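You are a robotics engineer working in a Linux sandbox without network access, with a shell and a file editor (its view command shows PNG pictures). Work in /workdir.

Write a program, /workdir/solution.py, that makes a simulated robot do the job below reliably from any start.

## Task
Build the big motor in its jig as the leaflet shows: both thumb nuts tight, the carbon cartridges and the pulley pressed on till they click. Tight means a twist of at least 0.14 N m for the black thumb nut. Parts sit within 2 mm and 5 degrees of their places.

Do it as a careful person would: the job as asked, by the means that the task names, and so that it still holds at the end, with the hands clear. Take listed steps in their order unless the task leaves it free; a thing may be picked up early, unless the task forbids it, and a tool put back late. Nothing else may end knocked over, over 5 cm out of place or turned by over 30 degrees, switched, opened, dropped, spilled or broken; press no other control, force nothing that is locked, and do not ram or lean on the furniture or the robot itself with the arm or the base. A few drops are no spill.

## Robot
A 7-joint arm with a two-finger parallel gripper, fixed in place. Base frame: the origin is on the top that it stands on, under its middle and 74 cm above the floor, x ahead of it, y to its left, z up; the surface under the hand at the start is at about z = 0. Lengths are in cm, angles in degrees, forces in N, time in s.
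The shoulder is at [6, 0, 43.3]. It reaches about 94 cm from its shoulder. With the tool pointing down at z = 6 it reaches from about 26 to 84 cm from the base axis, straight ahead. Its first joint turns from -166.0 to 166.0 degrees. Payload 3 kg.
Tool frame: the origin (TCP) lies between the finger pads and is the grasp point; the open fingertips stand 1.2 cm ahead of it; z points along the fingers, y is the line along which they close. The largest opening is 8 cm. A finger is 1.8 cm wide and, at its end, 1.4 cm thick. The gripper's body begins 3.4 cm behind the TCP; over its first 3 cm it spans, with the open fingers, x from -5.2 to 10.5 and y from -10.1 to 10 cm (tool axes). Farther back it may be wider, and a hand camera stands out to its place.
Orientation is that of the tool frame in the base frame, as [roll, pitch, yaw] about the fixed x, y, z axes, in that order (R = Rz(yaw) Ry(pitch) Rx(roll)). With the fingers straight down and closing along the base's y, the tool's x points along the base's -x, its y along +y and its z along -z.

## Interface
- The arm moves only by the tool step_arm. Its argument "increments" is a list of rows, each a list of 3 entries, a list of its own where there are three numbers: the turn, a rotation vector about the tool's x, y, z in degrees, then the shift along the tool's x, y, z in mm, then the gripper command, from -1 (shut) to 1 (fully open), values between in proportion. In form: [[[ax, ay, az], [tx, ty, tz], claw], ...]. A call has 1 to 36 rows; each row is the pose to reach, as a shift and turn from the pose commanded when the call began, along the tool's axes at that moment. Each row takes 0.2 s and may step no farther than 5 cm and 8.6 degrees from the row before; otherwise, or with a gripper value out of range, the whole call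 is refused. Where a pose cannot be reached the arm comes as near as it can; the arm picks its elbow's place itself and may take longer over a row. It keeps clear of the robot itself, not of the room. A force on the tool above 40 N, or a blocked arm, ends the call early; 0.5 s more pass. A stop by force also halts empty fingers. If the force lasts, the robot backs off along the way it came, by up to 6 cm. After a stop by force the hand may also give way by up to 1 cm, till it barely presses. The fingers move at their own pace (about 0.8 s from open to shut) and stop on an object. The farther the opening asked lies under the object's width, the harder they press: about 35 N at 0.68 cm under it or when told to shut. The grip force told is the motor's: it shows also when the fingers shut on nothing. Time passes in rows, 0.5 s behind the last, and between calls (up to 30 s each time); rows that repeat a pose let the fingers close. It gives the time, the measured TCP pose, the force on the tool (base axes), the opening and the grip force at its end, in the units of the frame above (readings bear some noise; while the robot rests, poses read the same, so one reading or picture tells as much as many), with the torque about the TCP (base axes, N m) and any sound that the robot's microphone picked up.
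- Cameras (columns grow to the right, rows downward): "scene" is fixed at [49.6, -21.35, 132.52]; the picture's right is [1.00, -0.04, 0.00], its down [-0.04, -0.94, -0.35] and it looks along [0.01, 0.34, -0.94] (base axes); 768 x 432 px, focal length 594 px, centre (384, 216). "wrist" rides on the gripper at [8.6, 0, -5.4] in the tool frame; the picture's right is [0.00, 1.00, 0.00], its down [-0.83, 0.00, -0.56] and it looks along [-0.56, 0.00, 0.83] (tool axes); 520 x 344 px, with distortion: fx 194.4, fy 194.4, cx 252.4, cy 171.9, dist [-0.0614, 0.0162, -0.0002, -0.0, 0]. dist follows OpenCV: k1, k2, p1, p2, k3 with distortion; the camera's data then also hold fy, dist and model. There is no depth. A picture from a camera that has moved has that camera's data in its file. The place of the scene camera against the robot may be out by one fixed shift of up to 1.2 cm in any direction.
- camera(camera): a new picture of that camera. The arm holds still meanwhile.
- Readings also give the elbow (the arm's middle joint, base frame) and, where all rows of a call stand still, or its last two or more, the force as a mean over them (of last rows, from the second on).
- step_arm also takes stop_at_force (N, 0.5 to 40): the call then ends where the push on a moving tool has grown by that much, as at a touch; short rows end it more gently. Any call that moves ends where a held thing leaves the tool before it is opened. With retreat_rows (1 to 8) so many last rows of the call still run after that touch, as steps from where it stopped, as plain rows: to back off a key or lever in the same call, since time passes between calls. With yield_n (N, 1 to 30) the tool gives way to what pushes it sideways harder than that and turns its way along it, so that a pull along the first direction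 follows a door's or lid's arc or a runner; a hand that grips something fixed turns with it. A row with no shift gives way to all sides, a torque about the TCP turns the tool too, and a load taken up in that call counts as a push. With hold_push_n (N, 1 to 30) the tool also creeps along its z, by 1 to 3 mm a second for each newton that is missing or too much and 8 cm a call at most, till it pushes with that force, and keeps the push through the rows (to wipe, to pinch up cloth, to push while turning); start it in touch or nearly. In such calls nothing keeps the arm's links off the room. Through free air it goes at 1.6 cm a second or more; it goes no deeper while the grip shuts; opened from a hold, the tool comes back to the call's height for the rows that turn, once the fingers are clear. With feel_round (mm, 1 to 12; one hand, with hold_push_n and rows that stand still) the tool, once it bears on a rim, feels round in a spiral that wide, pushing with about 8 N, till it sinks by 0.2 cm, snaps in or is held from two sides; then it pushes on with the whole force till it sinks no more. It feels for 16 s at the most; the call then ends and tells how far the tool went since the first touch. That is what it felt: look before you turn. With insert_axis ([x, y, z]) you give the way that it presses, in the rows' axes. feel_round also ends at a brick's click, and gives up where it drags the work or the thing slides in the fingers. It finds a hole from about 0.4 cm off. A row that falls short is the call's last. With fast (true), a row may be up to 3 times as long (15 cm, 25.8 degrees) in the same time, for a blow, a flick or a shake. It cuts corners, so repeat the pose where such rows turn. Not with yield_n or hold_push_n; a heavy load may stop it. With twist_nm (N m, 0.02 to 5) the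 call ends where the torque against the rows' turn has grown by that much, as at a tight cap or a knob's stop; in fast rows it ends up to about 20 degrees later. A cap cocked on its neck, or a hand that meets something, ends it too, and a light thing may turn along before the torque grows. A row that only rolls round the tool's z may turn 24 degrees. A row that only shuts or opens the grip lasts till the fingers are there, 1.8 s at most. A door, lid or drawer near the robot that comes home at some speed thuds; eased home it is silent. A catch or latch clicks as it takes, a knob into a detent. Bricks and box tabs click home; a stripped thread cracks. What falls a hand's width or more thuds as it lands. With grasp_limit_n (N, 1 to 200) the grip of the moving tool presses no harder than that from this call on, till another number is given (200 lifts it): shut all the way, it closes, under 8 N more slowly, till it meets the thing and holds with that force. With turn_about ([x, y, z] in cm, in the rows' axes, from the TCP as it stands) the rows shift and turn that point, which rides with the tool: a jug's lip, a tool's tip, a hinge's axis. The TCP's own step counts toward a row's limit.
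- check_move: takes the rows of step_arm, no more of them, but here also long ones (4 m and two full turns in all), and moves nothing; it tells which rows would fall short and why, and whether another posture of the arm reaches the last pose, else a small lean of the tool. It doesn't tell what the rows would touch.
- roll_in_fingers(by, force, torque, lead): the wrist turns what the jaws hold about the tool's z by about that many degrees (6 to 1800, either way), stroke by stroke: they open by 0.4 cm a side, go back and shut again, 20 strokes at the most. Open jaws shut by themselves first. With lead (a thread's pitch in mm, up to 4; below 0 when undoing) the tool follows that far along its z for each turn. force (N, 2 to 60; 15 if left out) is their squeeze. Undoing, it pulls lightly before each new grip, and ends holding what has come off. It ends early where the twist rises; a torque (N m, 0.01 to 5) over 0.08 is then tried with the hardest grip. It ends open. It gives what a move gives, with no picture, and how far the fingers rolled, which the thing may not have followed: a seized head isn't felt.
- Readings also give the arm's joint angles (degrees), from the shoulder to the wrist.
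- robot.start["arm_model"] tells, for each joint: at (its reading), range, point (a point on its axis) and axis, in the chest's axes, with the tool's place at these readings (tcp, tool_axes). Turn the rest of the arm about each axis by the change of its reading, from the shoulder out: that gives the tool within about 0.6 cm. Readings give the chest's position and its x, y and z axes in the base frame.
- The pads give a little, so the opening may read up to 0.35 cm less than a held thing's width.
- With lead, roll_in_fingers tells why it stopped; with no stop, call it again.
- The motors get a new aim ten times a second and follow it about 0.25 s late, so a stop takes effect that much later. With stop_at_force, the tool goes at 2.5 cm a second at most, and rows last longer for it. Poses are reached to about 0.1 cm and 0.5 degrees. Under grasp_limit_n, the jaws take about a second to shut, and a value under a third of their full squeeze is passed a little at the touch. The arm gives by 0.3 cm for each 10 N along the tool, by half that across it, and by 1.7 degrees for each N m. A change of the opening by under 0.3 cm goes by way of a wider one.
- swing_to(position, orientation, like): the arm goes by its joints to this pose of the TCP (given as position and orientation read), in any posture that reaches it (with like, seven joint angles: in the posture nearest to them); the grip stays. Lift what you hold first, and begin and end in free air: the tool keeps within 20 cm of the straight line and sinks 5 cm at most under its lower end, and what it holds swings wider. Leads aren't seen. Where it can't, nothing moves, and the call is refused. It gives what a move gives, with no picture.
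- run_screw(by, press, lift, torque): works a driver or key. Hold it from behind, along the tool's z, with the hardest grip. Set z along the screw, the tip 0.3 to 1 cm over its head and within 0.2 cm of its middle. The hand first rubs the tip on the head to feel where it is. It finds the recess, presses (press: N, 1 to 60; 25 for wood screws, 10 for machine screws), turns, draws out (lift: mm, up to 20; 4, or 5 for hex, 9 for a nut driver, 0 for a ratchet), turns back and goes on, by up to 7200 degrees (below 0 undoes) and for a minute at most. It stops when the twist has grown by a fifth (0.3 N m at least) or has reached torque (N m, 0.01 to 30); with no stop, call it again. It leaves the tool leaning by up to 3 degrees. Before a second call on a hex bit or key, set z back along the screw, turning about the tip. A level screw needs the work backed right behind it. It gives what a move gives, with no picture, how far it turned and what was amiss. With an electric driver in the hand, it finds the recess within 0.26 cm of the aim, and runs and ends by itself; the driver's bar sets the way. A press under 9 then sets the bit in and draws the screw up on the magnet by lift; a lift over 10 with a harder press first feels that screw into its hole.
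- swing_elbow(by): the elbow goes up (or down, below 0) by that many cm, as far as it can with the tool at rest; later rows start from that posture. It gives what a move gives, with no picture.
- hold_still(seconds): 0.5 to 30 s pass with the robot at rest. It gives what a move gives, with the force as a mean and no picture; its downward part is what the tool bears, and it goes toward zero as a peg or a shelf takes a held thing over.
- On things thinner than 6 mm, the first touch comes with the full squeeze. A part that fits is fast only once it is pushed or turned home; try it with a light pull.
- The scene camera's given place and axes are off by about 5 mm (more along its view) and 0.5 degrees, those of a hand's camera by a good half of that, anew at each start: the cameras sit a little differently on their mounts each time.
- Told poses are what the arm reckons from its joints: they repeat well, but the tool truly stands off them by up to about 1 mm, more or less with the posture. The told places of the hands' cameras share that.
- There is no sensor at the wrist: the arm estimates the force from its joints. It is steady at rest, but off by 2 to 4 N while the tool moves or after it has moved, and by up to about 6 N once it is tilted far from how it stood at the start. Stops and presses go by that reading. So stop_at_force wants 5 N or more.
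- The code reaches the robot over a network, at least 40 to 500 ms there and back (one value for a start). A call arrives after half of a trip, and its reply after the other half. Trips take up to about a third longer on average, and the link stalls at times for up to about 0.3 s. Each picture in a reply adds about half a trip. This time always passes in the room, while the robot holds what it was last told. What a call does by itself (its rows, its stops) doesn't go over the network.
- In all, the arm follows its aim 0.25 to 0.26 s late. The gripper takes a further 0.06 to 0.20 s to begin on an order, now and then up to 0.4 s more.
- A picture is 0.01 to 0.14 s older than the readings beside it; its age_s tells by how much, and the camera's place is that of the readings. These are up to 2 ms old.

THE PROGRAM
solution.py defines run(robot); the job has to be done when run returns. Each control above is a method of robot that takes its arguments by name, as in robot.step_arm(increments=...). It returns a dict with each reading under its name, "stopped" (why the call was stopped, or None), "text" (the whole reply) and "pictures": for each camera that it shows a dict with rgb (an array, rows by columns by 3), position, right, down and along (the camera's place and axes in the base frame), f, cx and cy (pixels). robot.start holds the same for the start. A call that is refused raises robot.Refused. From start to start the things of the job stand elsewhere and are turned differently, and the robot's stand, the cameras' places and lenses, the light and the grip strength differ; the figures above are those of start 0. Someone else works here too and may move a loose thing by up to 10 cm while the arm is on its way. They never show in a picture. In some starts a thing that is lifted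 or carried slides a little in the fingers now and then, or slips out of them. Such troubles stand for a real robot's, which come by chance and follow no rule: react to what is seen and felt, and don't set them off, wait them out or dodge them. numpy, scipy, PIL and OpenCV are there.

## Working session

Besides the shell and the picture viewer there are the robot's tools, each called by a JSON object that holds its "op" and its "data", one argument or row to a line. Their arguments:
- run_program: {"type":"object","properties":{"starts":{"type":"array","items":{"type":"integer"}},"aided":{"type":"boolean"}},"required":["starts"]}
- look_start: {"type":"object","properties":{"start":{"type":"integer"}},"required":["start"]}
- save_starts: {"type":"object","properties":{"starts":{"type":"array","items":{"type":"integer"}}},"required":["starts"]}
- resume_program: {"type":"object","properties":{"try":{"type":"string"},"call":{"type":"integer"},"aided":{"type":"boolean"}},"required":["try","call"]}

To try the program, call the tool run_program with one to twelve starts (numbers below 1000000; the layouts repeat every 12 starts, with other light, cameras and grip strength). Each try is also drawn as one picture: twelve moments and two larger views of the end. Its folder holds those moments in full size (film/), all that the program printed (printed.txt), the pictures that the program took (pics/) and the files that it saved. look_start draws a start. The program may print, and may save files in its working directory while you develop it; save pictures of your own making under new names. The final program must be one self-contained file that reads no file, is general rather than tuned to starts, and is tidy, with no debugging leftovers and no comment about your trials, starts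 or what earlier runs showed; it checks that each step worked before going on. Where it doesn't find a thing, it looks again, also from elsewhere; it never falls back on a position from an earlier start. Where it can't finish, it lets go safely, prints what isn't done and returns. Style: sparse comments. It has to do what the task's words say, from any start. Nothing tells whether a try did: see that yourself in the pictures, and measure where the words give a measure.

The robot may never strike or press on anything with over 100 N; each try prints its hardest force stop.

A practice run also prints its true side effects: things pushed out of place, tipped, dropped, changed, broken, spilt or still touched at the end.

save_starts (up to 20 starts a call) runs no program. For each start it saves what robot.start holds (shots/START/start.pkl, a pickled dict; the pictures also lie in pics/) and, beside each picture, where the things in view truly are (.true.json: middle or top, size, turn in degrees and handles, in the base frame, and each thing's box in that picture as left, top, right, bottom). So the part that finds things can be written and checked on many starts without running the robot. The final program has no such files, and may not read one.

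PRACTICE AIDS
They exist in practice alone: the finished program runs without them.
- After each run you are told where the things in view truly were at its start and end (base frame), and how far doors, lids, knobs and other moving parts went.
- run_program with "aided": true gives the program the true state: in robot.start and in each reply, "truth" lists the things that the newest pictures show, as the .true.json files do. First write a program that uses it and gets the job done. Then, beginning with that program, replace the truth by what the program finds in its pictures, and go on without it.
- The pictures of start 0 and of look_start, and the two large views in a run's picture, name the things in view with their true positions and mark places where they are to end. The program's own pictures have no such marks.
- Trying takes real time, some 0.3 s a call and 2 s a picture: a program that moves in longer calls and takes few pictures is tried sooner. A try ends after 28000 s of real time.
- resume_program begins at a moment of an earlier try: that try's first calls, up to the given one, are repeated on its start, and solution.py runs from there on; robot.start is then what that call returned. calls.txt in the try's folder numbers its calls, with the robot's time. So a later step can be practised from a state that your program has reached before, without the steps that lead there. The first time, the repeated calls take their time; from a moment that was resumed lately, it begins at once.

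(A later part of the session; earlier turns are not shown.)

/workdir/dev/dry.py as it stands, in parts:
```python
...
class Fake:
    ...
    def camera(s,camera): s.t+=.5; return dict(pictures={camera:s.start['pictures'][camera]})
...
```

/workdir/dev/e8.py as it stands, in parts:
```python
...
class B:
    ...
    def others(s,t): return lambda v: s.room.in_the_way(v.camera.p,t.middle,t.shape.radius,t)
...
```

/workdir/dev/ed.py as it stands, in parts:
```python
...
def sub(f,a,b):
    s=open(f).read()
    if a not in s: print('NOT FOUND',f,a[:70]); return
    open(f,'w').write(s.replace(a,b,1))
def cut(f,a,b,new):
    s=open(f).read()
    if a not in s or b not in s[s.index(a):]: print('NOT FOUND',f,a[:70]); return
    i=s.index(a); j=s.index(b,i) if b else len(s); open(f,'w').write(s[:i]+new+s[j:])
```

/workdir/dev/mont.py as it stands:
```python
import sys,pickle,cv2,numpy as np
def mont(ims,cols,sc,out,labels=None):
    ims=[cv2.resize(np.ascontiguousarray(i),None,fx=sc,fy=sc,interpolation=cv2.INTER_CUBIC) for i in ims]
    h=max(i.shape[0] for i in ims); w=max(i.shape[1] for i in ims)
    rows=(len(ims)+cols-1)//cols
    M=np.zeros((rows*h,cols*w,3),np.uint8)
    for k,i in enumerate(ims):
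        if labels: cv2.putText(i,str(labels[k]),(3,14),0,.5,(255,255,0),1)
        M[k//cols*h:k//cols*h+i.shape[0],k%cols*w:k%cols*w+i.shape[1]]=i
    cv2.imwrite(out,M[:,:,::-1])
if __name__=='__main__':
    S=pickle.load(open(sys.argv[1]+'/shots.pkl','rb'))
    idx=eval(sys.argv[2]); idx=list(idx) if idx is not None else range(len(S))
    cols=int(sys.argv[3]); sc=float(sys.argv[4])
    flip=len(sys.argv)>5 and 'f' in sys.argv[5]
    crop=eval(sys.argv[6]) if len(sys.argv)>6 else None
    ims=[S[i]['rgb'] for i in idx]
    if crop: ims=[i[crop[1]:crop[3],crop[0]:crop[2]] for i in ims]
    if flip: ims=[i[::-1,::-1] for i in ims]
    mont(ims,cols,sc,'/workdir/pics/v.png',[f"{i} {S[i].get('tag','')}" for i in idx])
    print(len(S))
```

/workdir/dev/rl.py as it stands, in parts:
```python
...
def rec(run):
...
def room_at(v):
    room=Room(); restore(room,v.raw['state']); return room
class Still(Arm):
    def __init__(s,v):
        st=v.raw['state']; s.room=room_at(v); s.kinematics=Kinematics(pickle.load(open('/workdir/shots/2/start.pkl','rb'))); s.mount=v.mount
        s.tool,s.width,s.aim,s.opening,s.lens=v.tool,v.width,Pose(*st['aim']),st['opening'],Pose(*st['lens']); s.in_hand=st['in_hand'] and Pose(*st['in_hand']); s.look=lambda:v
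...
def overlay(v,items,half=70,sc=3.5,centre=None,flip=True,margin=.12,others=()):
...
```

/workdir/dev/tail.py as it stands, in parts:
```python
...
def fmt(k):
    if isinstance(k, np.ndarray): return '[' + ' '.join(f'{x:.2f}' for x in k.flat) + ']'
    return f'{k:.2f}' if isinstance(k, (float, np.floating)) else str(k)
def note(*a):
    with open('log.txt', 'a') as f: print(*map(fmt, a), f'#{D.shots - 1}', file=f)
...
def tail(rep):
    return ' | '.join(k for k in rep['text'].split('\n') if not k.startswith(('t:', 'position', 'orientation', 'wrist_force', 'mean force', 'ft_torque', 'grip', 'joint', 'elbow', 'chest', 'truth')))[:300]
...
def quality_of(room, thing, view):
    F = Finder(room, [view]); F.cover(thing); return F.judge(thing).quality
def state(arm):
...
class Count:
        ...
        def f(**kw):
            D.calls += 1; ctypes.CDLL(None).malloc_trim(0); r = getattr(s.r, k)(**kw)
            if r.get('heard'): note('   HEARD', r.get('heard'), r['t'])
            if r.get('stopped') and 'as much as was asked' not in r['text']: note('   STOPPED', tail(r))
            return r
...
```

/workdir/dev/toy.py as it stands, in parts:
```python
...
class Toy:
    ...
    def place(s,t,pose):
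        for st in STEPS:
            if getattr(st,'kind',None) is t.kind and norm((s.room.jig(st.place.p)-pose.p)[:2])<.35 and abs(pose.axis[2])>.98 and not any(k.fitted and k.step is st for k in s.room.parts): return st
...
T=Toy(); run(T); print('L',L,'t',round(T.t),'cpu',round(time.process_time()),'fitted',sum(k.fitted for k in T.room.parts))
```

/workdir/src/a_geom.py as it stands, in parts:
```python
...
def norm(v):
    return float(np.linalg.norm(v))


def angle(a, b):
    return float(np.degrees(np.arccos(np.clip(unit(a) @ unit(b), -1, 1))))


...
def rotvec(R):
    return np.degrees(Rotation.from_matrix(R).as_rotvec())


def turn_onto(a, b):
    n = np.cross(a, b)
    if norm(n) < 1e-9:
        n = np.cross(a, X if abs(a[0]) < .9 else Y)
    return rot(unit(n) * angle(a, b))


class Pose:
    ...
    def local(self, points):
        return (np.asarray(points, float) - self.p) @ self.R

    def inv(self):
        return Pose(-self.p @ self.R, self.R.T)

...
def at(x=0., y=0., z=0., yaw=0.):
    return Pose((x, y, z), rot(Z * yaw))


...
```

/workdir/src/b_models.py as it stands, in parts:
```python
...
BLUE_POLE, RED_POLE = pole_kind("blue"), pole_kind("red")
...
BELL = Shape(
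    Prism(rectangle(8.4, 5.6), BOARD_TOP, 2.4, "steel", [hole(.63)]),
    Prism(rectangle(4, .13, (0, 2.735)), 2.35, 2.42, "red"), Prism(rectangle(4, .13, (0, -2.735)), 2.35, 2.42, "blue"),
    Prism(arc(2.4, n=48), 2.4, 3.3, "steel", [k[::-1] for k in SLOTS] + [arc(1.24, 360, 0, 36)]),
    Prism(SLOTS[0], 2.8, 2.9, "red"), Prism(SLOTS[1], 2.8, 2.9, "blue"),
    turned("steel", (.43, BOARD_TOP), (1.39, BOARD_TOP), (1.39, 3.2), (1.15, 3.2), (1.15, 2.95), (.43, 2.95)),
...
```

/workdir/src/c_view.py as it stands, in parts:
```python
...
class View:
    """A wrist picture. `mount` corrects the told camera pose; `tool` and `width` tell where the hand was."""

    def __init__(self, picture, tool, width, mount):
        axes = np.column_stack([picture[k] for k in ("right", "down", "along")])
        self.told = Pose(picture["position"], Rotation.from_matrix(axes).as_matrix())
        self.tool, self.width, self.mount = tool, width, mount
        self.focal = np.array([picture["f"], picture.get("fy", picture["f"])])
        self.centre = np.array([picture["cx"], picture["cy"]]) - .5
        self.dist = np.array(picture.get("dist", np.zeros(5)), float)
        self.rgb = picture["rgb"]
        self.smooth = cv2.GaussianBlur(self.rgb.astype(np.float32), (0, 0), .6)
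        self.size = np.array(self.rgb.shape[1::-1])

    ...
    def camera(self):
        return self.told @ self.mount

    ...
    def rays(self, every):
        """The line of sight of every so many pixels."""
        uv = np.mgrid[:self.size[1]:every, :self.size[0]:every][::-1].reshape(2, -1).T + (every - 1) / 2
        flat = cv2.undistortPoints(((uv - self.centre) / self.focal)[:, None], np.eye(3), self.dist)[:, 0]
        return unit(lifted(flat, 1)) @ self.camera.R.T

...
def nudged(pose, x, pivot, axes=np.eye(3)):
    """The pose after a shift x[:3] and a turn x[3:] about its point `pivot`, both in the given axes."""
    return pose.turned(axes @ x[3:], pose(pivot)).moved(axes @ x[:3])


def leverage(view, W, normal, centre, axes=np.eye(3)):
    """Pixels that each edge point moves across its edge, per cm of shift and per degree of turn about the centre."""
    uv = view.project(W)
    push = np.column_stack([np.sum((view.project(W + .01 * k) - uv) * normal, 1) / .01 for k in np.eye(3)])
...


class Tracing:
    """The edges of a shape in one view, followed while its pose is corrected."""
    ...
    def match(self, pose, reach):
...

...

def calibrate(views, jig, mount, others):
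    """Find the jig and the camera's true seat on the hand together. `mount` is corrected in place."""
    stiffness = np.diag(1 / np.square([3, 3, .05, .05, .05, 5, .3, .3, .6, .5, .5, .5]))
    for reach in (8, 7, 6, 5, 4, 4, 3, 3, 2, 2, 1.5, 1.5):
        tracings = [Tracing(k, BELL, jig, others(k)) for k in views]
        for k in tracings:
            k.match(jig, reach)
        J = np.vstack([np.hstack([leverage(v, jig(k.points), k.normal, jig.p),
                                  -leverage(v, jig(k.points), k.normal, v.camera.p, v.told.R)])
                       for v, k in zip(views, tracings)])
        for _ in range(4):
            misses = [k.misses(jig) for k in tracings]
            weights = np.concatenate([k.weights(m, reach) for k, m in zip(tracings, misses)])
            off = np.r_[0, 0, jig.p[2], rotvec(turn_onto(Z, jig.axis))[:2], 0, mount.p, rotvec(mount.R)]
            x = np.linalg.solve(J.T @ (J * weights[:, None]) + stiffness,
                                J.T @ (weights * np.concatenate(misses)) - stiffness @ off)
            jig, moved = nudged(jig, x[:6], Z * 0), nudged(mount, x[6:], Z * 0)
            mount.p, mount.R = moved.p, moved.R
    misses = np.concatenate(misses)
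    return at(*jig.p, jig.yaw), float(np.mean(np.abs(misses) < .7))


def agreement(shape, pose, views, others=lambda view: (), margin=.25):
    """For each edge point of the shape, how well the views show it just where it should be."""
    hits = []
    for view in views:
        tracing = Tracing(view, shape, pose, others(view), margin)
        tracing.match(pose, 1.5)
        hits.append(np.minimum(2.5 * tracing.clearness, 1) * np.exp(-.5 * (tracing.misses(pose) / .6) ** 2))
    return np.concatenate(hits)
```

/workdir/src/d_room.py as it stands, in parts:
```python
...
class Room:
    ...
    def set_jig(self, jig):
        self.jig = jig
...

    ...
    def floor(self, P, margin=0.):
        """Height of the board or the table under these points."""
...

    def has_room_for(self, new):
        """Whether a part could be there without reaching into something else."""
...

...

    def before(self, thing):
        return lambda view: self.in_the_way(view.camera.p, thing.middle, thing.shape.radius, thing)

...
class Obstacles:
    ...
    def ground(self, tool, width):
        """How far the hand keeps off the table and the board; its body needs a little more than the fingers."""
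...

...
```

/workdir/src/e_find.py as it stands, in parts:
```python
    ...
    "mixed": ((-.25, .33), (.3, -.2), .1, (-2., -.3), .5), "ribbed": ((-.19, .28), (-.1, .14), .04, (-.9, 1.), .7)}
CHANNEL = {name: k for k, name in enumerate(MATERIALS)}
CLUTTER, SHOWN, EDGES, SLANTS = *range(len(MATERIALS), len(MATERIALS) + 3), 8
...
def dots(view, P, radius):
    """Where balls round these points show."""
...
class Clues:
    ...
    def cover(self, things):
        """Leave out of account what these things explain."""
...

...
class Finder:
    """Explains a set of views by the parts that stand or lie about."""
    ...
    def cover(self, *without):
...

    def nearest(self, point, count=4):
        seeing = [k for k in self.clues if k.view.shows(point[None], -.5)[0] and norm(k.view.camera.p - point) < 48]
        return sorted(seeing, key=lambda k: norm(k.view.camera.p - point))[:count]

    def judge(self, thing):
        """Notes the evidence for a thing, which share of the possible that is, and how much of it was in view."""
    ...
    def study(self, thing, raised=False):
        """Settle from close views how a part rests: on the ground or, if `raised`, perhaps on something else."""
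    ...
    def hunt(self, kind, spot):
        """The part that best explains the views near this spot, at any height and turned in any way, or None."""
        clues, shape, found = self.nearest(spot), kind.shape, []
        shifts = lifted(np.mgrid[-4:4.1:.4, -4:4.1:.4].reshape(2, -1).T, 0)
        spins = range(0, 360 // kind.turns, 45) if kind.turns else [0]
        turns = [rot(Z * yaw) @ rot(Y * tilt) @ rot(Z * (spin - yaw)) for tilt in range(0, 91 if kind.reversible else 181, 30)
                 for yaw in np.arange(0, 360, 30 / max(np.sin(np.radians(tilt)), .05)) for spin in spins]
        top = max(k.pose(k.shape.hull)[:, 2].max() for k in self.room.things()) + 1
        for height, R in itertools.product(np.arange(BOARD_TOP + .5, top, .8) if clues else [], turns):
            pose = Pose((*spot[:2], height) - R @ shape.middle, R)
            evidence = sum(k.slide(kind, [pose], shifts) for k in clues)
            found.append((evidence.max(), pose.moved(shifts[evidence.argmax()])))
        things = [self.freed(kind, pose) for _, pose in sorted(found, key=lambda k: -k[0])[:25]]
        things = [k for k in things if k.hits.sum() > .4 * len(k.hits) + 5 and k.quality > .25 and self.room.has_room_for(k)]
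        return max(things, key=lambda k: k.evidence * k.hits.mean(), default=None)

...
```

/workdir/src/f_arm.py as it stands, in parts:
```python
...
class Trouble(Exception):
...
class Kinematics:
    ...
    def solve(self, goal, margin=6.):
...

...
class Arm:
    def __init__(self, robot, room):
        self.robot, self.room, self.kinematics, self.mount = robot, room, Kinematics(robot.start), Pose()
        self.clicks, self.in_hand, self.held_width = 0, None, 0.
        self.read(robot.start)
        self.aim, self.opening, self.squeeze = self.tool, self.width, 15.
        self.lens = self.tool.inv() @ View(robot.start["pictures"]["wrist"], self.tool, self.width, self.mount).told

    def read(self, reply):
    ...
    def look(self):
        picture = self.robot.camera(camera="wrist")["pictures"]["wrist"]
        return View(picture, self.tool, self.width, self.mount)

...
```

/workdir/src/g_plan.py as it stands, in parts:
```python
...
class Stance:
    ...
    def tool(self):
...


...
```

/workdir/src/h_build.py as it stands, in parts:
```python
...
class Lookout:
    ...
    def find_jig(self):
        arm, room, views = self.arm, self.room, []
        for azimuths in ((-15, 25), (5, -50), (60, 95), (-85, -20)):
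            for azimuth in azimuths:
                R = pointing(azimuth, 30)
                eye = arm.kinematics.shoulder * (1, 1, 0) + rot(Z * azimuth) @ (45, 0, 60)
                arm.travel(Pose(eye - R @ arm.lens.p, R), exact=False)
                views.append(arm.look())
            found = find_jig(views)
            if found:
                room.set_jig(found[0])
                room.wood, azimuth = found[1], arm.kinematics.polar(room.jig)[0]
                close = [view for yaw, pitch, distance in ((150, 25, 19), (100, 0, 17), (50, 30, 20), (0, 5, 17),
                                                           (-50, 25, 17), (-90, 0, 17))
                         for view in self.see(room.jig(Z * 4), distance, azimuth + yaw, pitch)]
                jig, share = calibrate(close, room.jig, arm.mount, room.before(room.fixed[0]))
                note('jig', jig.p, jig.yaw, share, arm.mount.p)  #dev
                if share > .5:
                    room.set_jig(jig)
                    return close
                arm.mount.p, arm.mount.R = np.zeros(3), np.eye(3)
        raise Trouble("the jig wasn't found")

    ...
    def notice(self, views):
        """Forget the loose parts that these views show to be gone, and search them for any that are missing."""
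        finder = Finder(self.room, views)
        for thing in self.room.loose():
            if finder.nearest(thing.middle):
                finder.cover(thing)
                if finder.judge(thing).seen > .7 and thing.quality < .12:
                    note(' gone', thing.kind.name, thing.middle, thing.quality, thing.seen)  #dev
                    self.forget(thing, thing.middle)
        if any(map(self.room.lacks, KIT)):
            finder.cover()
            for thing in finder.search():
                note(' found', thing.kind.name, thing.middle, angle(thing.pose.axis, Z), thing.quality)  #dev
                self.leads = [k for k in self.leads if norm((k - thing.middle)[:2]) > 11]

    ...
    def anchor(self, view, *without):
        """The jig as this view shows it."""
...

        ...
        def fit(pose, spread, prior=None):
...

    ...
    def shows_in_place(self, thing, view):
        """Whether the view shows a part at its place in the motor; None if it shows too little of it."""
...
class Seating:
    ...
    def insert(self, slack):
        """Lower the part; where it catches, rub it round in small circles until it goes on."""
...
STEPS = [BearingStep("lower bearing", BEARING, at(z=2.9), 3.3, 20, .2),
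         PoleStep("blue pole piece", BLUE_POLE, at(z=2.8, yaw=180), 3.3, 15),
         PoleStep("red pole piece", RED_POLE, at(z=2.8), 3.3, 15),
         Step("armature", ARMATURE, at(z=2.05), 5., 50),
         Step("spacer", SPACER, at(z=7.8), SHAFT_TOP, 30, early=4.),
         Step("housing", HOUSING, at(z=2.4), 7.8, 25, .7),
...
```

```bash
cd /workdir; cat > /tmp/a.py <<'E'
import sys; sys.path.insert(0,'/workdir/dev')
from rl import *
for run in ('022_start50','022_start55'):
  V=rec(run)
  told={i:v.told for i,v in V.items()}
  lens=Pose(*V[10].raw['state']['lens'])
  # fit lens + base offset
  A=np.vstack([np.hstack([v.tool.R,np.eye(3)]) for v in V.values()]); b=np.concatenate([v.told.p-v.tool.p for v in V.values()])
  x=np.linalg.lstsq(A,b,rcond=None)[0]; print(run,'lens',fmt(x[:3]),'base off',fmt(x[3:]),'res',fmt((A@x-b).reshape(-1,3).std(0)*10),'mm')
  for mode in ('told','rigid'):
    mount=Pose()
    for i,v in V.items():
        v.told=told[i] if mode=='told' else v.tool@lens; v.mount=mount
    room=room_at(V[10]); room.parts=[]
    jig,share=calibrate([V[i] for i in range(2,8)],room.jig,mount,room.before(room.fixed[0]))
    print(mode,'jig',fmt(jig.p),fmt(jig.yaw),share,'lens',fmt((V[5].tool.inv()@V[5].camera).p),fmt(rotvec(mount.R)))
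    offs=[];ys=[]
    for i,v in V.items():
        if any(f[0] is BELL for f in v.fits) or 2<=i<8:
            a=Still(v) if i>8 else Still(V[10]); a.room.set_jig(jig)
            if i<8: a.room.parts=[]
            old=Pose(*V[10].raw['state']['jig'])
            for t in a.room.parts: t.pose=jig@old.inv()@t.pose
            j=Lookout(a).anchor(v); j=Lookout(a).anchor(v)
            offs.append(j.p-jig.p)
            if i<8: print('   ',i,fmt(j.p-jig.p))
            if a.room.held and v.fits[0][0] is not BELL:
                k=a.room.held.kind; old=v.fits[0][1]
                rawcam=told[i]@Pose(*v.raw['state']['mount'])
                p=v.camera@rawcam.inv()@old
                if not k.turns: ys.append(v.tool.local(p(k.shape.middle))[1])
    offs=np.array(offs); print('  anchors',len(offs),fmt(offs.mean(0)*10),fmt(offs.std(0)*10),'mm; held y',fmt(np.array(ys)))
E
python3 /tmp/a.py
```

```text
022_start50 lens [8.62 -0.00 -5.42] base off [-0.08 -0.09 0.00] res [0.18 0.17 0.17] mm
told jig [50.89 15.43 -0.03] -0.29 0.6953629426726669 lens [8.97 -0.03 -5.57] [0.05 -0.08 0.13]
    2 [-0.00 -0.01 0.00]
    3 [-0.00 0.01 -0.01]
    4 [0.01 0.01 -0.01]
    5 [-0.01 -0.01 0.00]
    6 [0.00 0.01 0.01]
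    7 [-0.01 0.00 0.01]
  anchors 46 [0.10 0.12 0.21] [0.22 0.25 0.26] mm; held y [-0.01 -0.00 -0.01 0.02 0.04 0.03 0.01 0.02 0.04 0.02 0.02 0.10 0.09 -0.02 -0.00 -0.01 -0.02 -0.01 -0.02 0.00 0.00 0.00 0.04 0.05 0.07 -0.03 -0.01 0.04 0.04]
rigid jig [50.98 15.53 -0.07] -0.28 0.6993720565149136 lens [8.85 0.02 -5.52] [-0.01 -0.00 0.03]
    2 [0.01 0.01 -0.00]
    3 [-0.02 0.01 -0.01]
    4 [0.01 0.01 -0.01]
    5 [-0.02 0.01 -0.01]
    6 [-0.01 -0.01 0.00]
    7 [0.01 -0.01 0.01]
  anchors 46 [-0.03 0.04 0.16] [0.24 0.24 0.24] mm; held y [0.02 0.02 0.02 0.01 0.01 0.01 -0.01 -0.01 0.00 0.00 0.00 -0.01 0.02 0.03 0.01 0.02 0.02 0.01 0.02 -0.09 -0.09 -0.10 -0.03 -0.03 -0.02 -0.01 -0.01 -0.01 0.02]
022_start55 lens [8.62 -0.00 -5.42] base off [0.06 -0.07 -0.00] res [0.16 0.17 0.17] mm
told jig [51.03 25.40 -0.03] 0.03 0.6111531190926276 lens [8.52 -0.25 -5.39] [0.30 -0.19 0.02]
    2 [-0.00 -0.00 0.01]
    3 [-0.01 0.01 -0.01]
    4 [0.00 0.01 -0.00]
    5 [0.02 -0.01 -0.03]
    6 [-0.00 0.00 0.01]
    7 [-0.00 0.02 0.02]
  anchors 78 [-0.37 -0.22 -0.02] [0.34 0.32 0.15] mm; held y [-0.05 -0.07 -0.07 -0.04 -0.04 -0.03 -0.07 -0.03 -0.05 -0.02 -0.06 -0.04 0.00 -0.05 -0.07 -0.05 -0.07 -0.09 -0.08 -0.04 -0.04 -0.05 -0.03 -0.06 -0.07 -0.08 -0.06 -0.05 -0.08 -0.07 -0.04 -0.03 -0.04 -0.04 -0.05 -0.07 -0.07 -0.08 -0.08 -0.06 -0.03 -0.02 -0.03 -0.01 -0.03 -0.02 -0.04 -0.03]
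rigid jig [51.00 25.48 -0.05] 0.02 0.6004929844520288 lens [8.50 -0.18 -5.36] [0.27 -0.13 0.03]
    2 [0.02 0.01 0.01]
    3 [-0.02 -0.01 -0.02]
    4 [0.00 0.03 0.00]
    5 [0.02 -0.01 -0.02]
    6 [-0.00 -0.00 -0.00]
    7 [-0.01 0.02 0.02]
  anchors 78 [-0.40 -0.13 -0.01] [0.35 0.29 0.19] mm; held y [0.03 0.02 0.02 0.01 0.01 0.02 0.02 0.01 0.01 0.00 0.00 -0.01 -0.00 0.01 -0.01 -0.01 -0.01 0.00 -0.05 -0.01 -0.00 0.01 -0.00 -0.02 -0.01 0.00 -0.01 0.00 0.00 0.01 0.00 0.01 0.00 0.00 -0.00 -0.00 -0.01 -0.00 -0.01 0.00 -0.00 0.02 0.01 0.04 0.02 0.05 0.01 0.03]
```

```bash
cd /workdir; sed -n 84,104p src/b_models.py; cat dev/toy.py | head -100; cat dev/dry.py; grep -n "mount\|told" dev/*.py | grep -v "^dev/truth\|devhead" | cut -c1-150 | grep "toy\|dry\|tail\|rl.py\|slides\|fake"
```

```text
        self.squat = shape.height < 1.2 * shape.radius

    def resting(self, R, xy, floor):
        return Pose((*(xy - (R @ self.shape.middle)[:2]), floor - (self.shape.hull @ R[2]).min()), R)

    def stances(self, pose, step=10, flips=True):
        """The poses in which the part fills the same space."""
        if not self.turns and abs(pose.axis[2]) < .97:
            side = unit(np.cross(Z, pose.axis))
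            pose = Pose(pose.p, np.column_stack([np.cross(side, pose.axis), side, pose.axis]))
        poses = [pose] + [pose @ Pose(Z * self.shape.height, rot(Y * 180))] * (self.reversible and flips)
        return [k @ at(yaw=a) for k in poses for a in range(0, 360, 360 // self.turns if self.turns else step)]

    def nearest(self, pose, wish):
        """Of the poses in which the part fills the same space, the one most like the wish."""
        poses = self.stances(pose, 360)
        if not self.turns:
            poses = [Pose(k.p, turn_onto(wish.axis, k.axis) @ wish.R) for k in poses]
        return min(poses, key=lambda k: k.gap(wish)[1])


"""toy world with drawn pictures and crude physics: exercises the logic offline.  toy.py LAYOUT [seed slip move]"""
import sys,os; sys.path.insert(0,'/workdir/dev')
import glob,pickle,time
from scipy.spatial import cKDTree
for f in sorted(glob.glob('/workdir/src/*.py'))+['/workdir/dev/devhead_old.py','/workdir/dev/truth.py','/workdir/dev/tail.py']:
    exec(compile(open(f).read(),f,'exec'))
L=int(sys.argv[1])%12; SEED,SLIP,MOVE=[eval(k) for k in sys.argv[2:5]] or (0,0,0)
out=f'/workdir/runs/toy{L}_{SEED}'; os.system(f'rm -rf {out}; mkdir -p {out}'); os.chdir(out)
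rng=np.random.default_rng(SEED); WOOD=np.array([.24,-.4])
def colour(t,level): g=150*np.exp(level); return np.array([g*np.exp(t[0]+WOOD[0]),g,g*np.exp(t[1]+WOOD[1])])
COL={n:colour(np.add(a,b)/2 if n!='mirror' else a,np.mean(s)-.15*(n=='white')+.3*(n=='white')) for n,(a,b,_,s,_) in MATERIALS.items()}; COL['wood']=colour((0,0),0)
TREES={}
class Toy:
    class Refused(Exception): pass
    def __init__(s):
        s.start=pickle.load(open(f'/workdir/shots/{L}/start.pkl','rb')); s.room=Room(); true_room(s.room,L)
        for t in s.room.parts:
            if t.kind is BEARING: t.pose.p[2]=PEG_SHOULDER
            else: s.settle(t)
        s.pose=Pose(s.start['position'],Rotation.from_euler('xyz',s.start['orientation'],True).as_matrix()); s.t=0; s.w=8; s.held=None; s.turned={}
        v=View(s.start['pictures']['wrist'],s.pose,8,Pose()); s.lens=s.pose.inv()@v.told; s.rays=v.rays(1)@v.told.R
    def settle(s,t,wild=False):
        R=t.pose.R if not wild else Rotation.random(random_state=rng).as_matrix()
        rests=t.kind.rests+[rot(Y*180)]*t.kind.reversible
        if not t.kind.turns: d=[abs(np.arccos(k[2,2])-np.arccos(np.clip(R[2,2],-1,1))) for k in rests]; k=rests[np.argmin(d)]; R=rot(Z*heading(R[:,2]))@k
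        else: k=max(rests,key=lambda k:k[2]@R[2]); R=turn_onto(R@k[2],Z)@R
        t.pose=t.kind.resting(R,t.middle[:2],s.room.floor(t.middle,.3))
    def place(s,t,pose):
        for st in STEPS:
            if getattr(st,'kind',None) is t.kind and norm((s.room.jig(st.place.p)-pose.p)[:2])<.35 and abs(pose.axis[2])>.98 and not any(k.fitted and k.step is st for k in s.room.parts): return st
    def blocked(s,pose,force):
        if not s.held: return any(k.fitted and finger_distance(pose.local(k.pose(k.shape.cloud)),s.w)<-.1 for k in s.room.parts)
        p=pose@s.rel; st=s.place(s.held,p); P=p(s.held.shape.hull)
        if st: return P[:,2].min()<st.place.p[2]+.5*(isinstance(st,ClickStep) and force<14)-.02
        return (P[:,2]-s.room.floor(P)).min()<-.03
    def step_arm(s,increments,stop_at_force=0,**kw):
        assert 0<len(increments)<=36
        la,lt=np.zeros(3),np.zeros(3); a0=s.pose; heard=stop=None
        for a,t,g in increments:
            d=rotvec(rot(la).T@rot(a))
            assert norm(np.subtract(t,lt))<=50 and (norm(d)<=8.6 or norm(d[:2])<.1 and abs(d[2])<=24 and norm(np.subtract(t,lt))<.1),(d,t,lt); la,lt=a,t
            goal,begin=a0@Pose(np.array(t)/10,rot(a)),s.pose; s.t+=.2
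            n=int(begin.gap(goal)[0]/.03)+1 if stop_at_force else 1
            for k in range(n):
                nxt=begin.toward(goal,(k+1)/n)
                if stop_at_force and nxt.p[2]<s.pose.p[2]-1e-4 and s.blocked(nxt,stop_at_force): stop='touch'; break
                s.pose=nxt
            if s.held:
                s.held.pose=s.pose@s.rel
                if goal.p[2]>begin.p[2]+.5 and not s.held.fitted and rng.random()<SLIP:
                    note('TOY slip',s.held.kind.name); s.held.pose=s.held.pose.moved(lifted(rng.normal(size=(1,2))*2,0)[0]); s.settle(s.held,True); s.held=None; s.w=0; stop='the thing left the tool'
            if stop: break
            want=4*(g+1)
            if s.held and want>s.w+.1:
                t,s.held=s.held,None; st=s.place(t,t.pose)
                if t.fitted: pass
                elif st: t.pose,t.fitted,t.step=s.room.jig@st.place,True,st
                else: s.settle(t)
            if not s.held:
                if want<s.w-.05:
                    for w in np.arange(s.w,want,-.04):
                        hit=[k for k in s.room.parts if norm(k.middle-s.pose.p)<8 and all(finger_distance(Q[Q[:,1]*sd>0],w)<0 for Q in [s.pose.local(k.pose(k.shape.points))] for sd in (1,-1))]
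                        if hit: s.held,s.rel,want=hit[0],s.pose.inv()@hit[0].pose,w; break
                s.w=want
        if stop_at_force>14 and stop: heard='snap'
        tz=0
        if s.held and s.held.kind is NUT and s.held.fitted: s.held.pose=s.room.jig@s.held.step.place.moved(-Z*.5); s.rel=s.pose.inv()@s.held.pose; tz=.3
        if MOVE and not s.held and rng.random()<MOVE and s.pose.p[2]>8:
            t=min(s.room.loose(),key=lambda k:norm(k.middle-s.pose.p),default=None)
            if t:
                old=t.pose; t.pose=t.pose.moved(rot(Z*rng.uniform(0,360))@X*rng.uniform(2,8)); s.settle(t)
                if not s.room.has_room_for(t) or STAND.distance(t.middle)<3: t.pose=old
                else: note('TOY move',t.kind.name,t.middle)
        s.t+=.9
        return dict(s.start,position=s.pose.p,orientation=Rotation.from_matrix(s.pose.R).as_euler('xyz',True),t=s.t,grip_width=s.w,text='',heard=heard,stopped=stop,ft_torque=[0,0,tz])
    def hold_still(s,seconds): return s.step_arm([[[0,0,0],[0,0,0],-1 if s.held else s.w/4-1]])
    def check_move(s,increments): s.t+=.3; return dict(text='ok')
    def camera(s,camera):
        s.t+=.5; c=s.pose@s.lens; Rr=s.rays@c.R.T; depth=c.p[2]/np.maximum(-Rr[:,2],1e-3); rgb=np.tile(colour(TABLE_TINT,0),(len(Rr),1))
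        solids=[(BOARD,s.room.jig,COL['wood']),(STAND,Pose(),(60,60,60)),(PALM,s.pose,(220,220,220))]+[(k,Pose(s.pose(Y*sd*s.w/2),s.pose.R@np.diag([1,sd,1])),(40,40,40)) for k in FINGER for sd in (1,-1)]
        for k,p,col in solids:
            a=k.planes[:,:3]@p.local(c.p)+k.planes[:,3]; b=(Rr@p.R)@k.planes[:,:3].T; t=-a/np.where(abs(b)<1e-9,1e-9,b)
            tin=np.where(b<0,t,0); t0=tin.max(1); m=(t0<np.where(b>0,t,1e9).min(1))&(t0<depth)&(t0>0); depth[m]=t0[m]; rgb[m]=np.outer(.8+.2*np.abs(k.planes[tin[m].argmax(1),:3]@p.R[2]),col)
        for k in s.room.fixed+s.room.parts:
            sh=k.shape; o=k.middle-c.p; mid=Rr@o; h=sh.radius**2+.1-(o@o-mid**2); idx=np.flatnonzero((h>0)&(mid>0)); t=mid[idx]-np.sqrt(h[idx]); end=np.minimum(2*mid[idx]-t,depth[idx])
            e,r=k.pose.local(c.p),Rr[idx]@k.pose.R; live=np.arange(len(idx)); hit=np.zeros(len(idx),bool)
            for _ in range(60):
                if not len(live): break
                d=sh.distance(e+t[live,None]*r[live]); hit[live[d<.005]]=True; t[live]+=np.maximum(d,.02)*(d>=.005); live=live[(d>=.005)&(t[live]<end[live])]
            if hit.any():
                if sh not in TREES: TREES[sh]=cKDTree(sh.points+.1*sh.normals)
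                P=e+t[hit,None]*r[hit]; N=unit(np.stack([sh.distance(P+.02*a)-sh.distance(P-.02*a) for a in np.eye(3)],1)); j=TREES[sh].query(P+.1*N)[1]
                shade=.75+.3*(N@k.pose.R.T)@unit(np.array([.3,.2,1.]))
                rgb[idx[hit]]=np.array([COL[m] for m in sh.materials[j]])*shade[:,None]*np.where(sh.materials[j]=='ribbed',.8+.2*np.sign(np.sin(12*np.arctan2(P[:,1],P[:,0]))),1)[:,None]; depth[idx[hit]]=t[hit]
        im=(cv2.GaussianBlur(rgb.reshape(344,520,3),(0,0),.6)+rng.normal(size=(344,520,3))*1.5).clip(0,255).astype(np.uint8)
        return dict(pictures={camera:dict(s.start['pictures'][camera],rgb=im,position=c.p,right=c.R[:,0],down=c.R[:,1],along=c.R[:,2])})
T=Toy(); run(T); print('L',L,'t',round(T.t),'cpu',round(time.process_time()),'fitted',sum(k.fitted for k in T.room.parts))
"""dry run of the builder with perception bypassed; checks paths against the model"""
import sys; sys.path.insert(0,'/workdir/dev')
import glob,pickle,time
for f in sorted(glob.glob('/workdir/src/*.py'))+['/workdir/dev/devhead_old.py','/workdir/dev/truth.py']:
    exec(compile(open(f).read(),f,'exec'))
VERB=len(sys.argv)>2
def fmt(k):
    if isinstance(k, np.ndarray): return '[' + ' '.join(f'{x:.2f}' for x in k.flat) + ']'
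    return f'{k:.2f}' if isinstance(k, (float, np.floating)) else str(k)
def note(*a):
    if VERB or a[0]=='TROUBLE': print(*map(fmt,a))
def fitted(*a): pass
anchored=truth_of=fitted
def tail(r): return ''
def mark(b,step): F.step=step.name; F.b=b; note('STEP',step.name,F.t,time.process_time())
class Fake:
    class Refused(Exception): pass
    def __init__(s,n):
        s.start=pickle.load(open(f'/workdir/shots/{n}/start.pkl','rb')); s.step='jig'; s.b=None
        s.pose=Pose(s.start['position'],Rotation.from_euler('xyz',s.start['orientation'],True).as_matrix()); s.t=0; s.w=8; s.calls=0; s.grip=2.; s.worst={}
    def step_arm(s,increments,**k):
        assert 0<len(increments)<=36
        la,lt=np.zeros(3),np.zeros(3); a0=s.pose; heard=None
        for a,t,g in increments:
            d=rotvec(rot(la).T@rot(a))
            assert norm(np.subtract(t,lt))<=50 and (norm(d)<=8.6 or norm(d[:2])<.1 and abs(d[2])<=24 and norm(np.subtract(t,lt))<.1),(d,t,lt); la,lt=a,t
            s.pose=a0@Pose(np.array(t)/10,rot(a)); s.w=4*(g+1) if g>-1 else s.grip
            if s.b and 'stop_at_force' not in k: s.check()
        if k.get('stop_at_force',0)>14: heard='snap'
        s.t+=.2*len(increments)+.9; s.calls+=1
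        return dict(s.start,position=s.pose.p,orientation=Rotation.from_matrix(s.pose.R).as_euler('xyz',True),t=s.t,grip_width=s.w,text='',heard=heard,ft_torque=[0,0,.3*(s.w==s.grip)])
    def check(s):
        arm=s.b.arm; ob=Obstacles(arm.room,s.pose.p,25); g=min(ob.ground(s.pose,s.w),ob.gaps(s.pose,s.w)[1]); sl=arm.kinematics.slack(s.pose.p,s.pose.axis)
        tips=ob.gaps(s.pose,s.w)[0]
        if g<.05 or sl<-.3 or tips<-.2: s.worst[s.step]=np.minimum(s.worst.get(s.step,9),[g,sl,tips])
    def check_move(s,increments): s.t+=.3; return dict(text='ok')
    def camera(s,camera): s.t+=.5; return dict(pictures={camera:s.start['pictures'][camera]})
L=int(sys.argv[1])%12; F=Fake(L)
def fj(self):
    true_room(self.room,L); az=self.arm.kinematics.polar(self.room.jig)[0]
    for t in self.room.parts:
        if t.kind is BEARING: t.pose.p[2]=PEG_SHOULDER
        elif abs(t.pose.axis[2])>.999: t.pose.p[2]+=self.room.floor(t.middle,.3)-t.pose(t.shape.hull)[:,2].min()
    return [v for yaw, pitch, distance in ((150, 25, 19), (100, 0, 17), (50, 30, 20), (0, 5, 17),(-50, 25, 17), (-90, 0, 17)) for v in self.see(self.room.jig(Z*4),distance,az+yaw,pitch)]
Lookout.find_jig=fj; Lookout.notice=lambda s,v: note(' views',len(v)); Lookout.examine=lambda s,t,v: True
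Lookout.anchor=lambda s,*a: s.room.jig; Lookout.check_grip=lambda s,v: None; Lookout.confirm=lambda *a: None; Seating.follow_shaft=lambda *a: None
_pick=Builder.pick
def pick(s,t,st): F.grip=st.grasp.hold.width-.06; _pick(s,t,st)
Builder.pick=pick
_do=Tightening.do
def do(s,b): F.grip=1.95; _do(s,b)
Tightening.do=do
run(F); print('L',L,'t',round(F.t),'calls',F.calls,'cpu',round(time.process_time()),{k:fmt(v) for k,v in F.worst.items()})
dev/rl.py:17:                s=a[2]; v=View(s,Pose(s['p'],s['R']),s['w'],Pose(*s['state']['mount'])); v.raw=s; v.tag=s['tag']; v.fits=[]; v.n=a[1]; V[
dev/rl.py:25:        st=v.raw['state']; s.room=room_at(v); s.kinematics=Kinematics(pickle.load(open('/workdir/shots/2/start.pkl','rb'))); s.mount=v.mo
dev/tail.py:30:    return dict(mount=(arm.mount.p, arm.mount.R), jig=room.jig and (room.jig.p, room.jig.R), wood=getattr(room, 'wood', None), aim=(arm
dev/tail.py:45:    v = _look(self); c = v.told
dev/tail.py:74:                a.mount.p, a.mount.R = s['mount']; a.aim, a.opening, a.squeeze, a.lens = Pose(*s['aim']), s['opening'], s['squeeze'], P
dev/toy.py:21:        v=View(s.start['pictures']['wrist'],s.pose,8,Pose()); s.lens=s.pose.inv()@v.told; s.rays=v.rays(1)@v.told.R
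```

```bash
cd /workdir; grep -n "class Kind" -A16 src/b_models.py; PYTHONPATH=dev python3 - <<'E'
from ed import *
f='src/c_view.py'
cut(f,'    """A wrist picture.','        self.focal =','''    """A wrist picture. `tool` and `width` tell where the hand was, `lens` how the camera sits on it."""

    def __init__(self, picture, tool, width, lens):
        self.tool, self.width, self.lens = tool, width, lens
''')
sub(f,'return self.told @ self.mount','return self.tool @ self.lens')
cut(f,'def calibrate(','def agreement(','''def calibrate(views, jig, lens, others):
    """Find the jig and the camera's true seat on the hand together. `lens` is corrected in place if they fit."""
    stiffness, told = np.diag(1 / np.square([3, 3, .05, .05, .05, 5, .3, .3, .6, .5, .5, .5])), Pose(lens.p, lens.R)
    for reach in (8, 7, 6, 5, 4, 4, 3, 3, 2, 2, 1.5, 1.5):
        tracings = [Tracing(k, BELL, jig, others(k)) for k in views]
        for k in tracings:
            k.match(jig, reach)
        J = np.vstack([np.hstack([leverage(v, jig(k.points), k.normal, jig.p),
                                  -leverage(v, jig(k.points), k.normal, v.camera.p, v.tool.R @ told.R)])
                       for v, k in zip(views, tracings)])
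        for _ in range(4):
            misses, error = [k.misses(jig) for k in tracings], told.inv() @ lens
            weights = np.concatenate([k.weights(m, reach) for k, m in zip(tracings, misses)])
            off = np.r_[0, 0, jig.p[2], rotvec(turn_onto(Z, jig.axis))[:2], 0, error.p, rotvec(error.R)]
            x = np.linalg.solve(J.T @ (J * weights[:, None]) + stiffness,
                                J.T @ (weights * np.concatenate(misses)) - stiffness @ off)
            jig, moved = nudged(jig, x[:6], Z * 0), nudged(lens, x[6:], Z * 0, told.R)
            lens.p, lens.R = moved.p, moved.R
    note('jig', jig.p, jig.yaw, np.mean(np.abs(np.concatenate(misses)) < .7), lens.p)  #dev
    if np.mean(np.abs(np.concatenate(misses)) < .7) > .45:
        return at(*jig.p, jig.yaw)
    lens.p, lens.R = told.p, told.R
    return None


''')
f='src/f_arm.py'
sub(f,'self.robot, self.room, self.kinematics, self.mount = robot, room, Kinematics(robot.start), Pose()','self.robot, self.room, self.kinematics = robot, room, Kinematics(robot.start)')
sub(f,'''        self.lens = self.tool.inv() @ View(robot.start["pictures"]["wrist"], self.tool, self.width, self.mount).told
''','''        camera = robot.start["pictures"]["wrist"]
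        axes = Rotation.from_matrix(np.column_stack([camera[k] for k in ("right", "down", "along")])).as_matrix()
        self.lens = self.tool.inv() @ Pose(camera["position"], axes)
''')
sub(f,'return View(picture, self.tool, self.width, self.mount)','return View(picture, self.tool, self.width, self.lens)')
f='src/h_build.py'
cut(f,'                jig, share = calibrate(','        raise Trouble("the jig wasn','''                jig = close and calibrate(close, room.jig, arm.lens, room.before(room.fixed[0]))
                if jig:
                    room.set_jig(jig)
                    return close
''')
f='dev/tail.py'
sub(f,'dict(mount=(arm.mount.p, arm.mount.R), jig','dict(jig')
sub(f,'c = v.told','c = v.camera')
sub(f,"a.mount.p, a.mount.R = s['mount']; ","")
f='dev/rl.py'
sub(f,"v=View(s,Pose(s['p'],s['R']),s['w'],Pose(*s['state']['mount']));","T=Pose(s['p'],s['R']); v=View(s,T,s['w'],T.inv()@Pose(s['position'],np.column_stack([s[k] for k in ('right','down','along')]))@Pose(*s['state'].get('mount',((0,0,0),))));")
sub(f,"; s.mount=v.mount","")
f='dev/toy.py'
sub(f,"v=View(s.start['pictures']['wrist'],s.pose,8,Pose()); s.lens=s.pose.inv()@v.told; s.rays=v.rays(1)@v.told.R","c=s.start['pictures']['wrist']; s.lens=s.pose.inv()@Pose(c['position'],Rotation.from_matrix(np.column_stack([c[k] for k in ('right','down','along')])).as_matrix()); v=View(c,s.pose,8,s.lens); s.rays=v.rays(1)@v.camera.R")
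sub(f,"s.rel=s.pose.inv()@s.held.pose; tz=.3","s.rel=s.pose.inv()@s.held.pose; tz=.3; s.w+=.015")
f='dev/dry.py'
sub(f,"grip_width=s.w,","grip_width=s.w+.015*(s.calls%12)*('tight' in s.step),")
E
cat dev/ed.py
```

```text
75:class Kind:
76-    """`turns` equal looks per turn (0: round). `rests` are the ways it may lie, `stands` those it can be put down in."""
77-
78-    def __init__(self, name, shape, holds, rests, turns=0, reversible=False, squeeze=15., stands=(UPRIGHT,)):
79-        self.name, self.shape, self.holds, self.turns = name, shape, holds, turns
80-        self.reversible, self.squeeze = reversible, squeeze
81-        self.colours = [k for k in sorted(set(shape.materials))
82-                        if shape.areas[shape.materials == k].sum() > .22 * shape.areas.sum()]
83-        self.rests, self.stands = [rot(k) for k in (UPRIGHT, *rests)], [rot(k) for k in stands]
84-        self.squat = shape.height < 1.2 * shape.radius
85-
86-    def resting(self, R, xy, floor):
87-        return Pose((*(xy - (R @ self.shape.middle)[:2]), floor - (self.shape.hull @ R[2]).min()), R)
88-
89-    def stances(self, pose, step=10, flips=True):
90-        """The poses in which the part fills the same space."""
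91-        if not self.turns and abs(pose.axis[2]) < .97:
import os; os.chdir('/workdir')
def sub(f,a,b):
    s=open(f).read()
    if a not in s: print('NOT FOUND',f,a[:70]); return
    open(f,'w').write(s.replace(a,b,1))
def cut(f,a,b,new):
    s=open(f).read()
    if a not in s or b not in s[s.index(a):]: print('NOT FOUND',f,a[:70]); return
    i=s.index(a); j=s.index(b,i) if b else len(s); open(f,'w').write(s[:i]+new+s[j:])
```

```bash
cd /workdir; PYTHONPATH=dev python3 - <<'E'
from ed import *
f='src/e_find.py'
sub(f,'''CHANNEL = {name''','''FAMILIES = [{"red"}, {"blue"}, {"brass", "copper"}, {"black", "mixed", "seal"}, {"steel", "mirror", "race", "white", "ribbed"}]
CHANNEL = {name''')
sub(f,'''    def nearest(self, point, count=4):''','''    def focus(self, kind, thing=None):
        """For a part among other things: leave out of account only what resembles it or stands before it."""
        others = self.room.things(thing)
        P = np.vstack([k.pose(k.shape.points) for k in others])
        alike = np.isin(np.concatenate([k.shape.materials for k in others]),
                        [name for family in FAMILIES if family & set(kind.colours) for name in family])
        for k in self.clues:
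            depth = norm(thing.middle - k.view.camera.p) - .3 * kind.shape.radius if thing else 0
            k.open = ~k.hidden & ~dots(k.view, P[alike | (np.linalg.norm(P - k.view.camera.p, axis=1) < depth)], .18)

    def single_out(self, thing):
        if self.room.raises(thing):
            self.focus(thing.kind, thing)
        else:
            self.cover(thing)

    def nearest(self, point, count=4):''')
sub(f,'''        clues, shape, found = self.nearest(spot), kind.shape, []
''','''        self.focus(kind)
        clues, shape, found = self.nearest(spot), kind.shape, []
''')
sub(f,'''        things = [k for k in things if k.hits.sum() > .4''','''        note(*[x for k in sorted(things, key=lambda k: -k.evidence * k.hits.mean())[:4] for x in ('\\n   cand', k.middle, angle(k.pose.axis, Z), k.evidence, k.quality, k.hits.mean(), len(k.hits), self.room.has_room_for(k))])  #dev
        things = [k for k in things if k.hits.sum() > .4''')
f='src/d_room.py'
sub(f,'''    def before(self, thing):''','''    def raises(self, thing):
        """Whether the part rests on something other than the ground."""
        return bool(thing.pose(thing.shape.hull)[:, 2].min() > self.floor(thing.middle, 2) + .5)

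    def before(self, thing):''')
f='src/h_build.py'
sub(f,'''                finder.cover(thing)
                if finder.judge''','''                finder.single_out(thing)
                if finder.judge''')
sub(f,'''        finder.cover(thing)
        self.room.parts.remove(thing)
        raised = bool(thing.pose(thing.shape.hull)[:, 2].min() > self.room.floor(thing.middle, 2) + .5)
        best = finder.study(thing, raised)''','''        finder.single_out(thing)
        self.room.parts.remove(thing)
        best = finder.study(thing, self.room.raises(thing))''')
sub('dev/tail.py',"F.cover(thing); return F.judge(thing).quality","F.focus(thing.kind, thing); F.judge(thing); return np.array([thing.quality, thing.seen])")
E
cat > /tmp/a.py <<'E'
import sys; sys.path.insert(0,'/workdir/dev')
from rl import *
V=rec('022_start55')
room=room_at(V[31]); t=[k for k in room.parts if k.kind is BLUE_POLE][0]; room.parts.remove(t)
for idx in ([30],[30,31,32]):
    t0=time.process_time(); h=Finder(room,[V[i] for i in idx]).hunt(BLUE_POLE,t.middle); print(h and (h.middle,angle(h.pose.axis,Z)),time.process_time()-t0)
print([(u['centre'],u['tilt']) for u in V[30].raw['truth'] if 'blue' in u['name']])
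V=rec('022_start50')
for i,v in V.items():
    if i+1 in V and V[i+1].tag!=v.tag and v.tag!='jig' or i==max(V):
        room=room_at(v); st=[s for s in STEPS if s.name==v.tag][0]
        if isinstance(st,Tightening): continue
        t=min([k for k in room.parts if k.fitted],key=lambda k:norm(k.pose.p-room.jig(st.place.p)))
        a=Still(v); a.room=room; print(v.tag,i,end=' '); print(Lookout(a).shows_in_place(t,v))
E
python3 /tmp/a.py
```

```text
   cand [52.69 24.04 2.36] 58.43 7.14 0.37 0.73 55 True 
   cand [52.21 24.20 3.16] 62.10 7.39 0.37 0.57 80 False 
   cand [52.68 24.16 2.37] 58.36 6.46 0.35 0.62 60 False 
   cand [51.75 24.83 2.29] 88.98 7.40 0.35 0.54 32 False
(array([52.68669696, 24.03910489,  2.3618657 ]), 58.43008903369804) 4.061533018

   cand [52.69 24.04 2.36] 58.43 7.14 0.37 0.73 55 True 
   cand [52.21 24.20 3.16] 62.10 7.39 0.37 0.57 80 False 
   cand [52.68 24.16 2.37] 58.36 6.46 0.35 0.62 60 False 
   cand [51.75 24.83 2.29] 88.98 7.40 0.35 0.54 32 False
(array([52.68669696, 24.03910489,  2.3618657 ]), 58.43008903369804) 3.6476090889999995
[([51.0, 24.5, 5.1], 19)]
lower bearing 21  verify 106 [0.02 -0.01 -0.00] 0.68 [-0.04 -0.04 0.30] 0.64 [0.00 -0.03 0.77] 0.47 q [0.00 0.00]
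True
blue pole piece 27  verify 94 [0.01 0.02 0.03] 0.59 [-0.06 0.00 0.28] 0.58 [-0.02 0.03 0.76] 0.48 q [0.60 0.69]
True
red pole piece 33  verify 104 [-0.04 0.02 -0.00] 0.71 [-0.09 0.03 0.19] 0.71 [-0.03 0.03 0.83] 0.49 q [0.37 0.45]
True
armature 39  verify 200 [-0.04 -0.04 0.05] 0.78 [-0.02 -0.02 0.33] 0.54 [-0.01 -0.01 0.74] 0.43 q [0.54 0.90]
True
spacer 47  verify 49 [0.03 0.01 0.03] 0.49 [0.02 -0.02 0.36] 0.40 [0.01 -0.00 0.79] 0.39 q [0.47 0.29]
True
housing 53  verify 164 [-0.01 0.02 -0.14] 0.77 [-0.03 0.01 0.34] 0.58 [-0.04 0.00 0.66] 0.49 q [0.29 0.13]
True
end plate 61  verify 347 [-0.00 0.06 0.01] 0.76 [0.06 0.07 0.18] 0.51 [0.07 -0.03 0.62] 0.40 q [0.75 0.27]
True
upper bearing 66  verify 101 [0.00 0.00 0.01] 0.59 [-0.02 -0.02 0.31] 0.47 [-0.02 -0.00 0.79] 0.39 q [0.00 0.00]
True
first thumb nut 72  verify 75 [-0.04 0.00 -0.01] 0.60 [0.03 -0.04 0.43] 0.26 [0.03 -0.04 0.84] 0.34 q [0.59 0.37]
True
second thumb nut 78  verify 84 [-0.02 -0.02 -0.00] 0.65 [-0.02 0.03 0.38] 0.26 [-0.01 0.04 0.85] 0.32 q [0.75 1.00]
True
first carbon cartridge 86  verify 33 [0.05 -0.01 -0.03] 0.56 [0.02 0.00 0.40] 0.37 [0.01 0.00 0.81] 0.21 q [-0.18 0.00]
True
second carbon cartridge 92  verify 50 [0.04 -0.01 -0.01] 0.70 [0.04 -0.01 0.37] 0.43 [0.04 -0.00 0.81] 0.35 q [0.00 0.00]
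True
impeller 97  verify 160 [0.01 0.00 0.00] 0.62 [0.00 -0.01 0.37] 0.44 [0.00 0.01 0.69] 0.45 q [0.13 0.07]
True
pulley 102  verify 145 [0.00 -0.02 0.04] 0.67 [0.00 0.00 0.37] 0.39 [0.01 -0.02 0.74] 0.26 q [0.70 0.73]
True
```

```bash
cd /workdir; cat > /tmp/a.py <<'E'
import sys; sys.path.insert(0,'/workdir/dev')
from rl import *
V=rec('022_start55'); W=rec('022_start50')
ims=[overlay(v,[],70,3,room_at(v).jig(Z*5)) for v in [V[i] for i in (29,30,33,34)]]+[overlay(W[i],[],70,3,room_at(W[i]).jig(Z*9)) for i in (85,86,87,90,92)]
mont(ims,3,3,'/workdir/pics/v.png',[str(i) for i in (29,30,33,34,85,86,87,90,92)])
E
python3 /tmp/a.py
```

```text
(no output)
```

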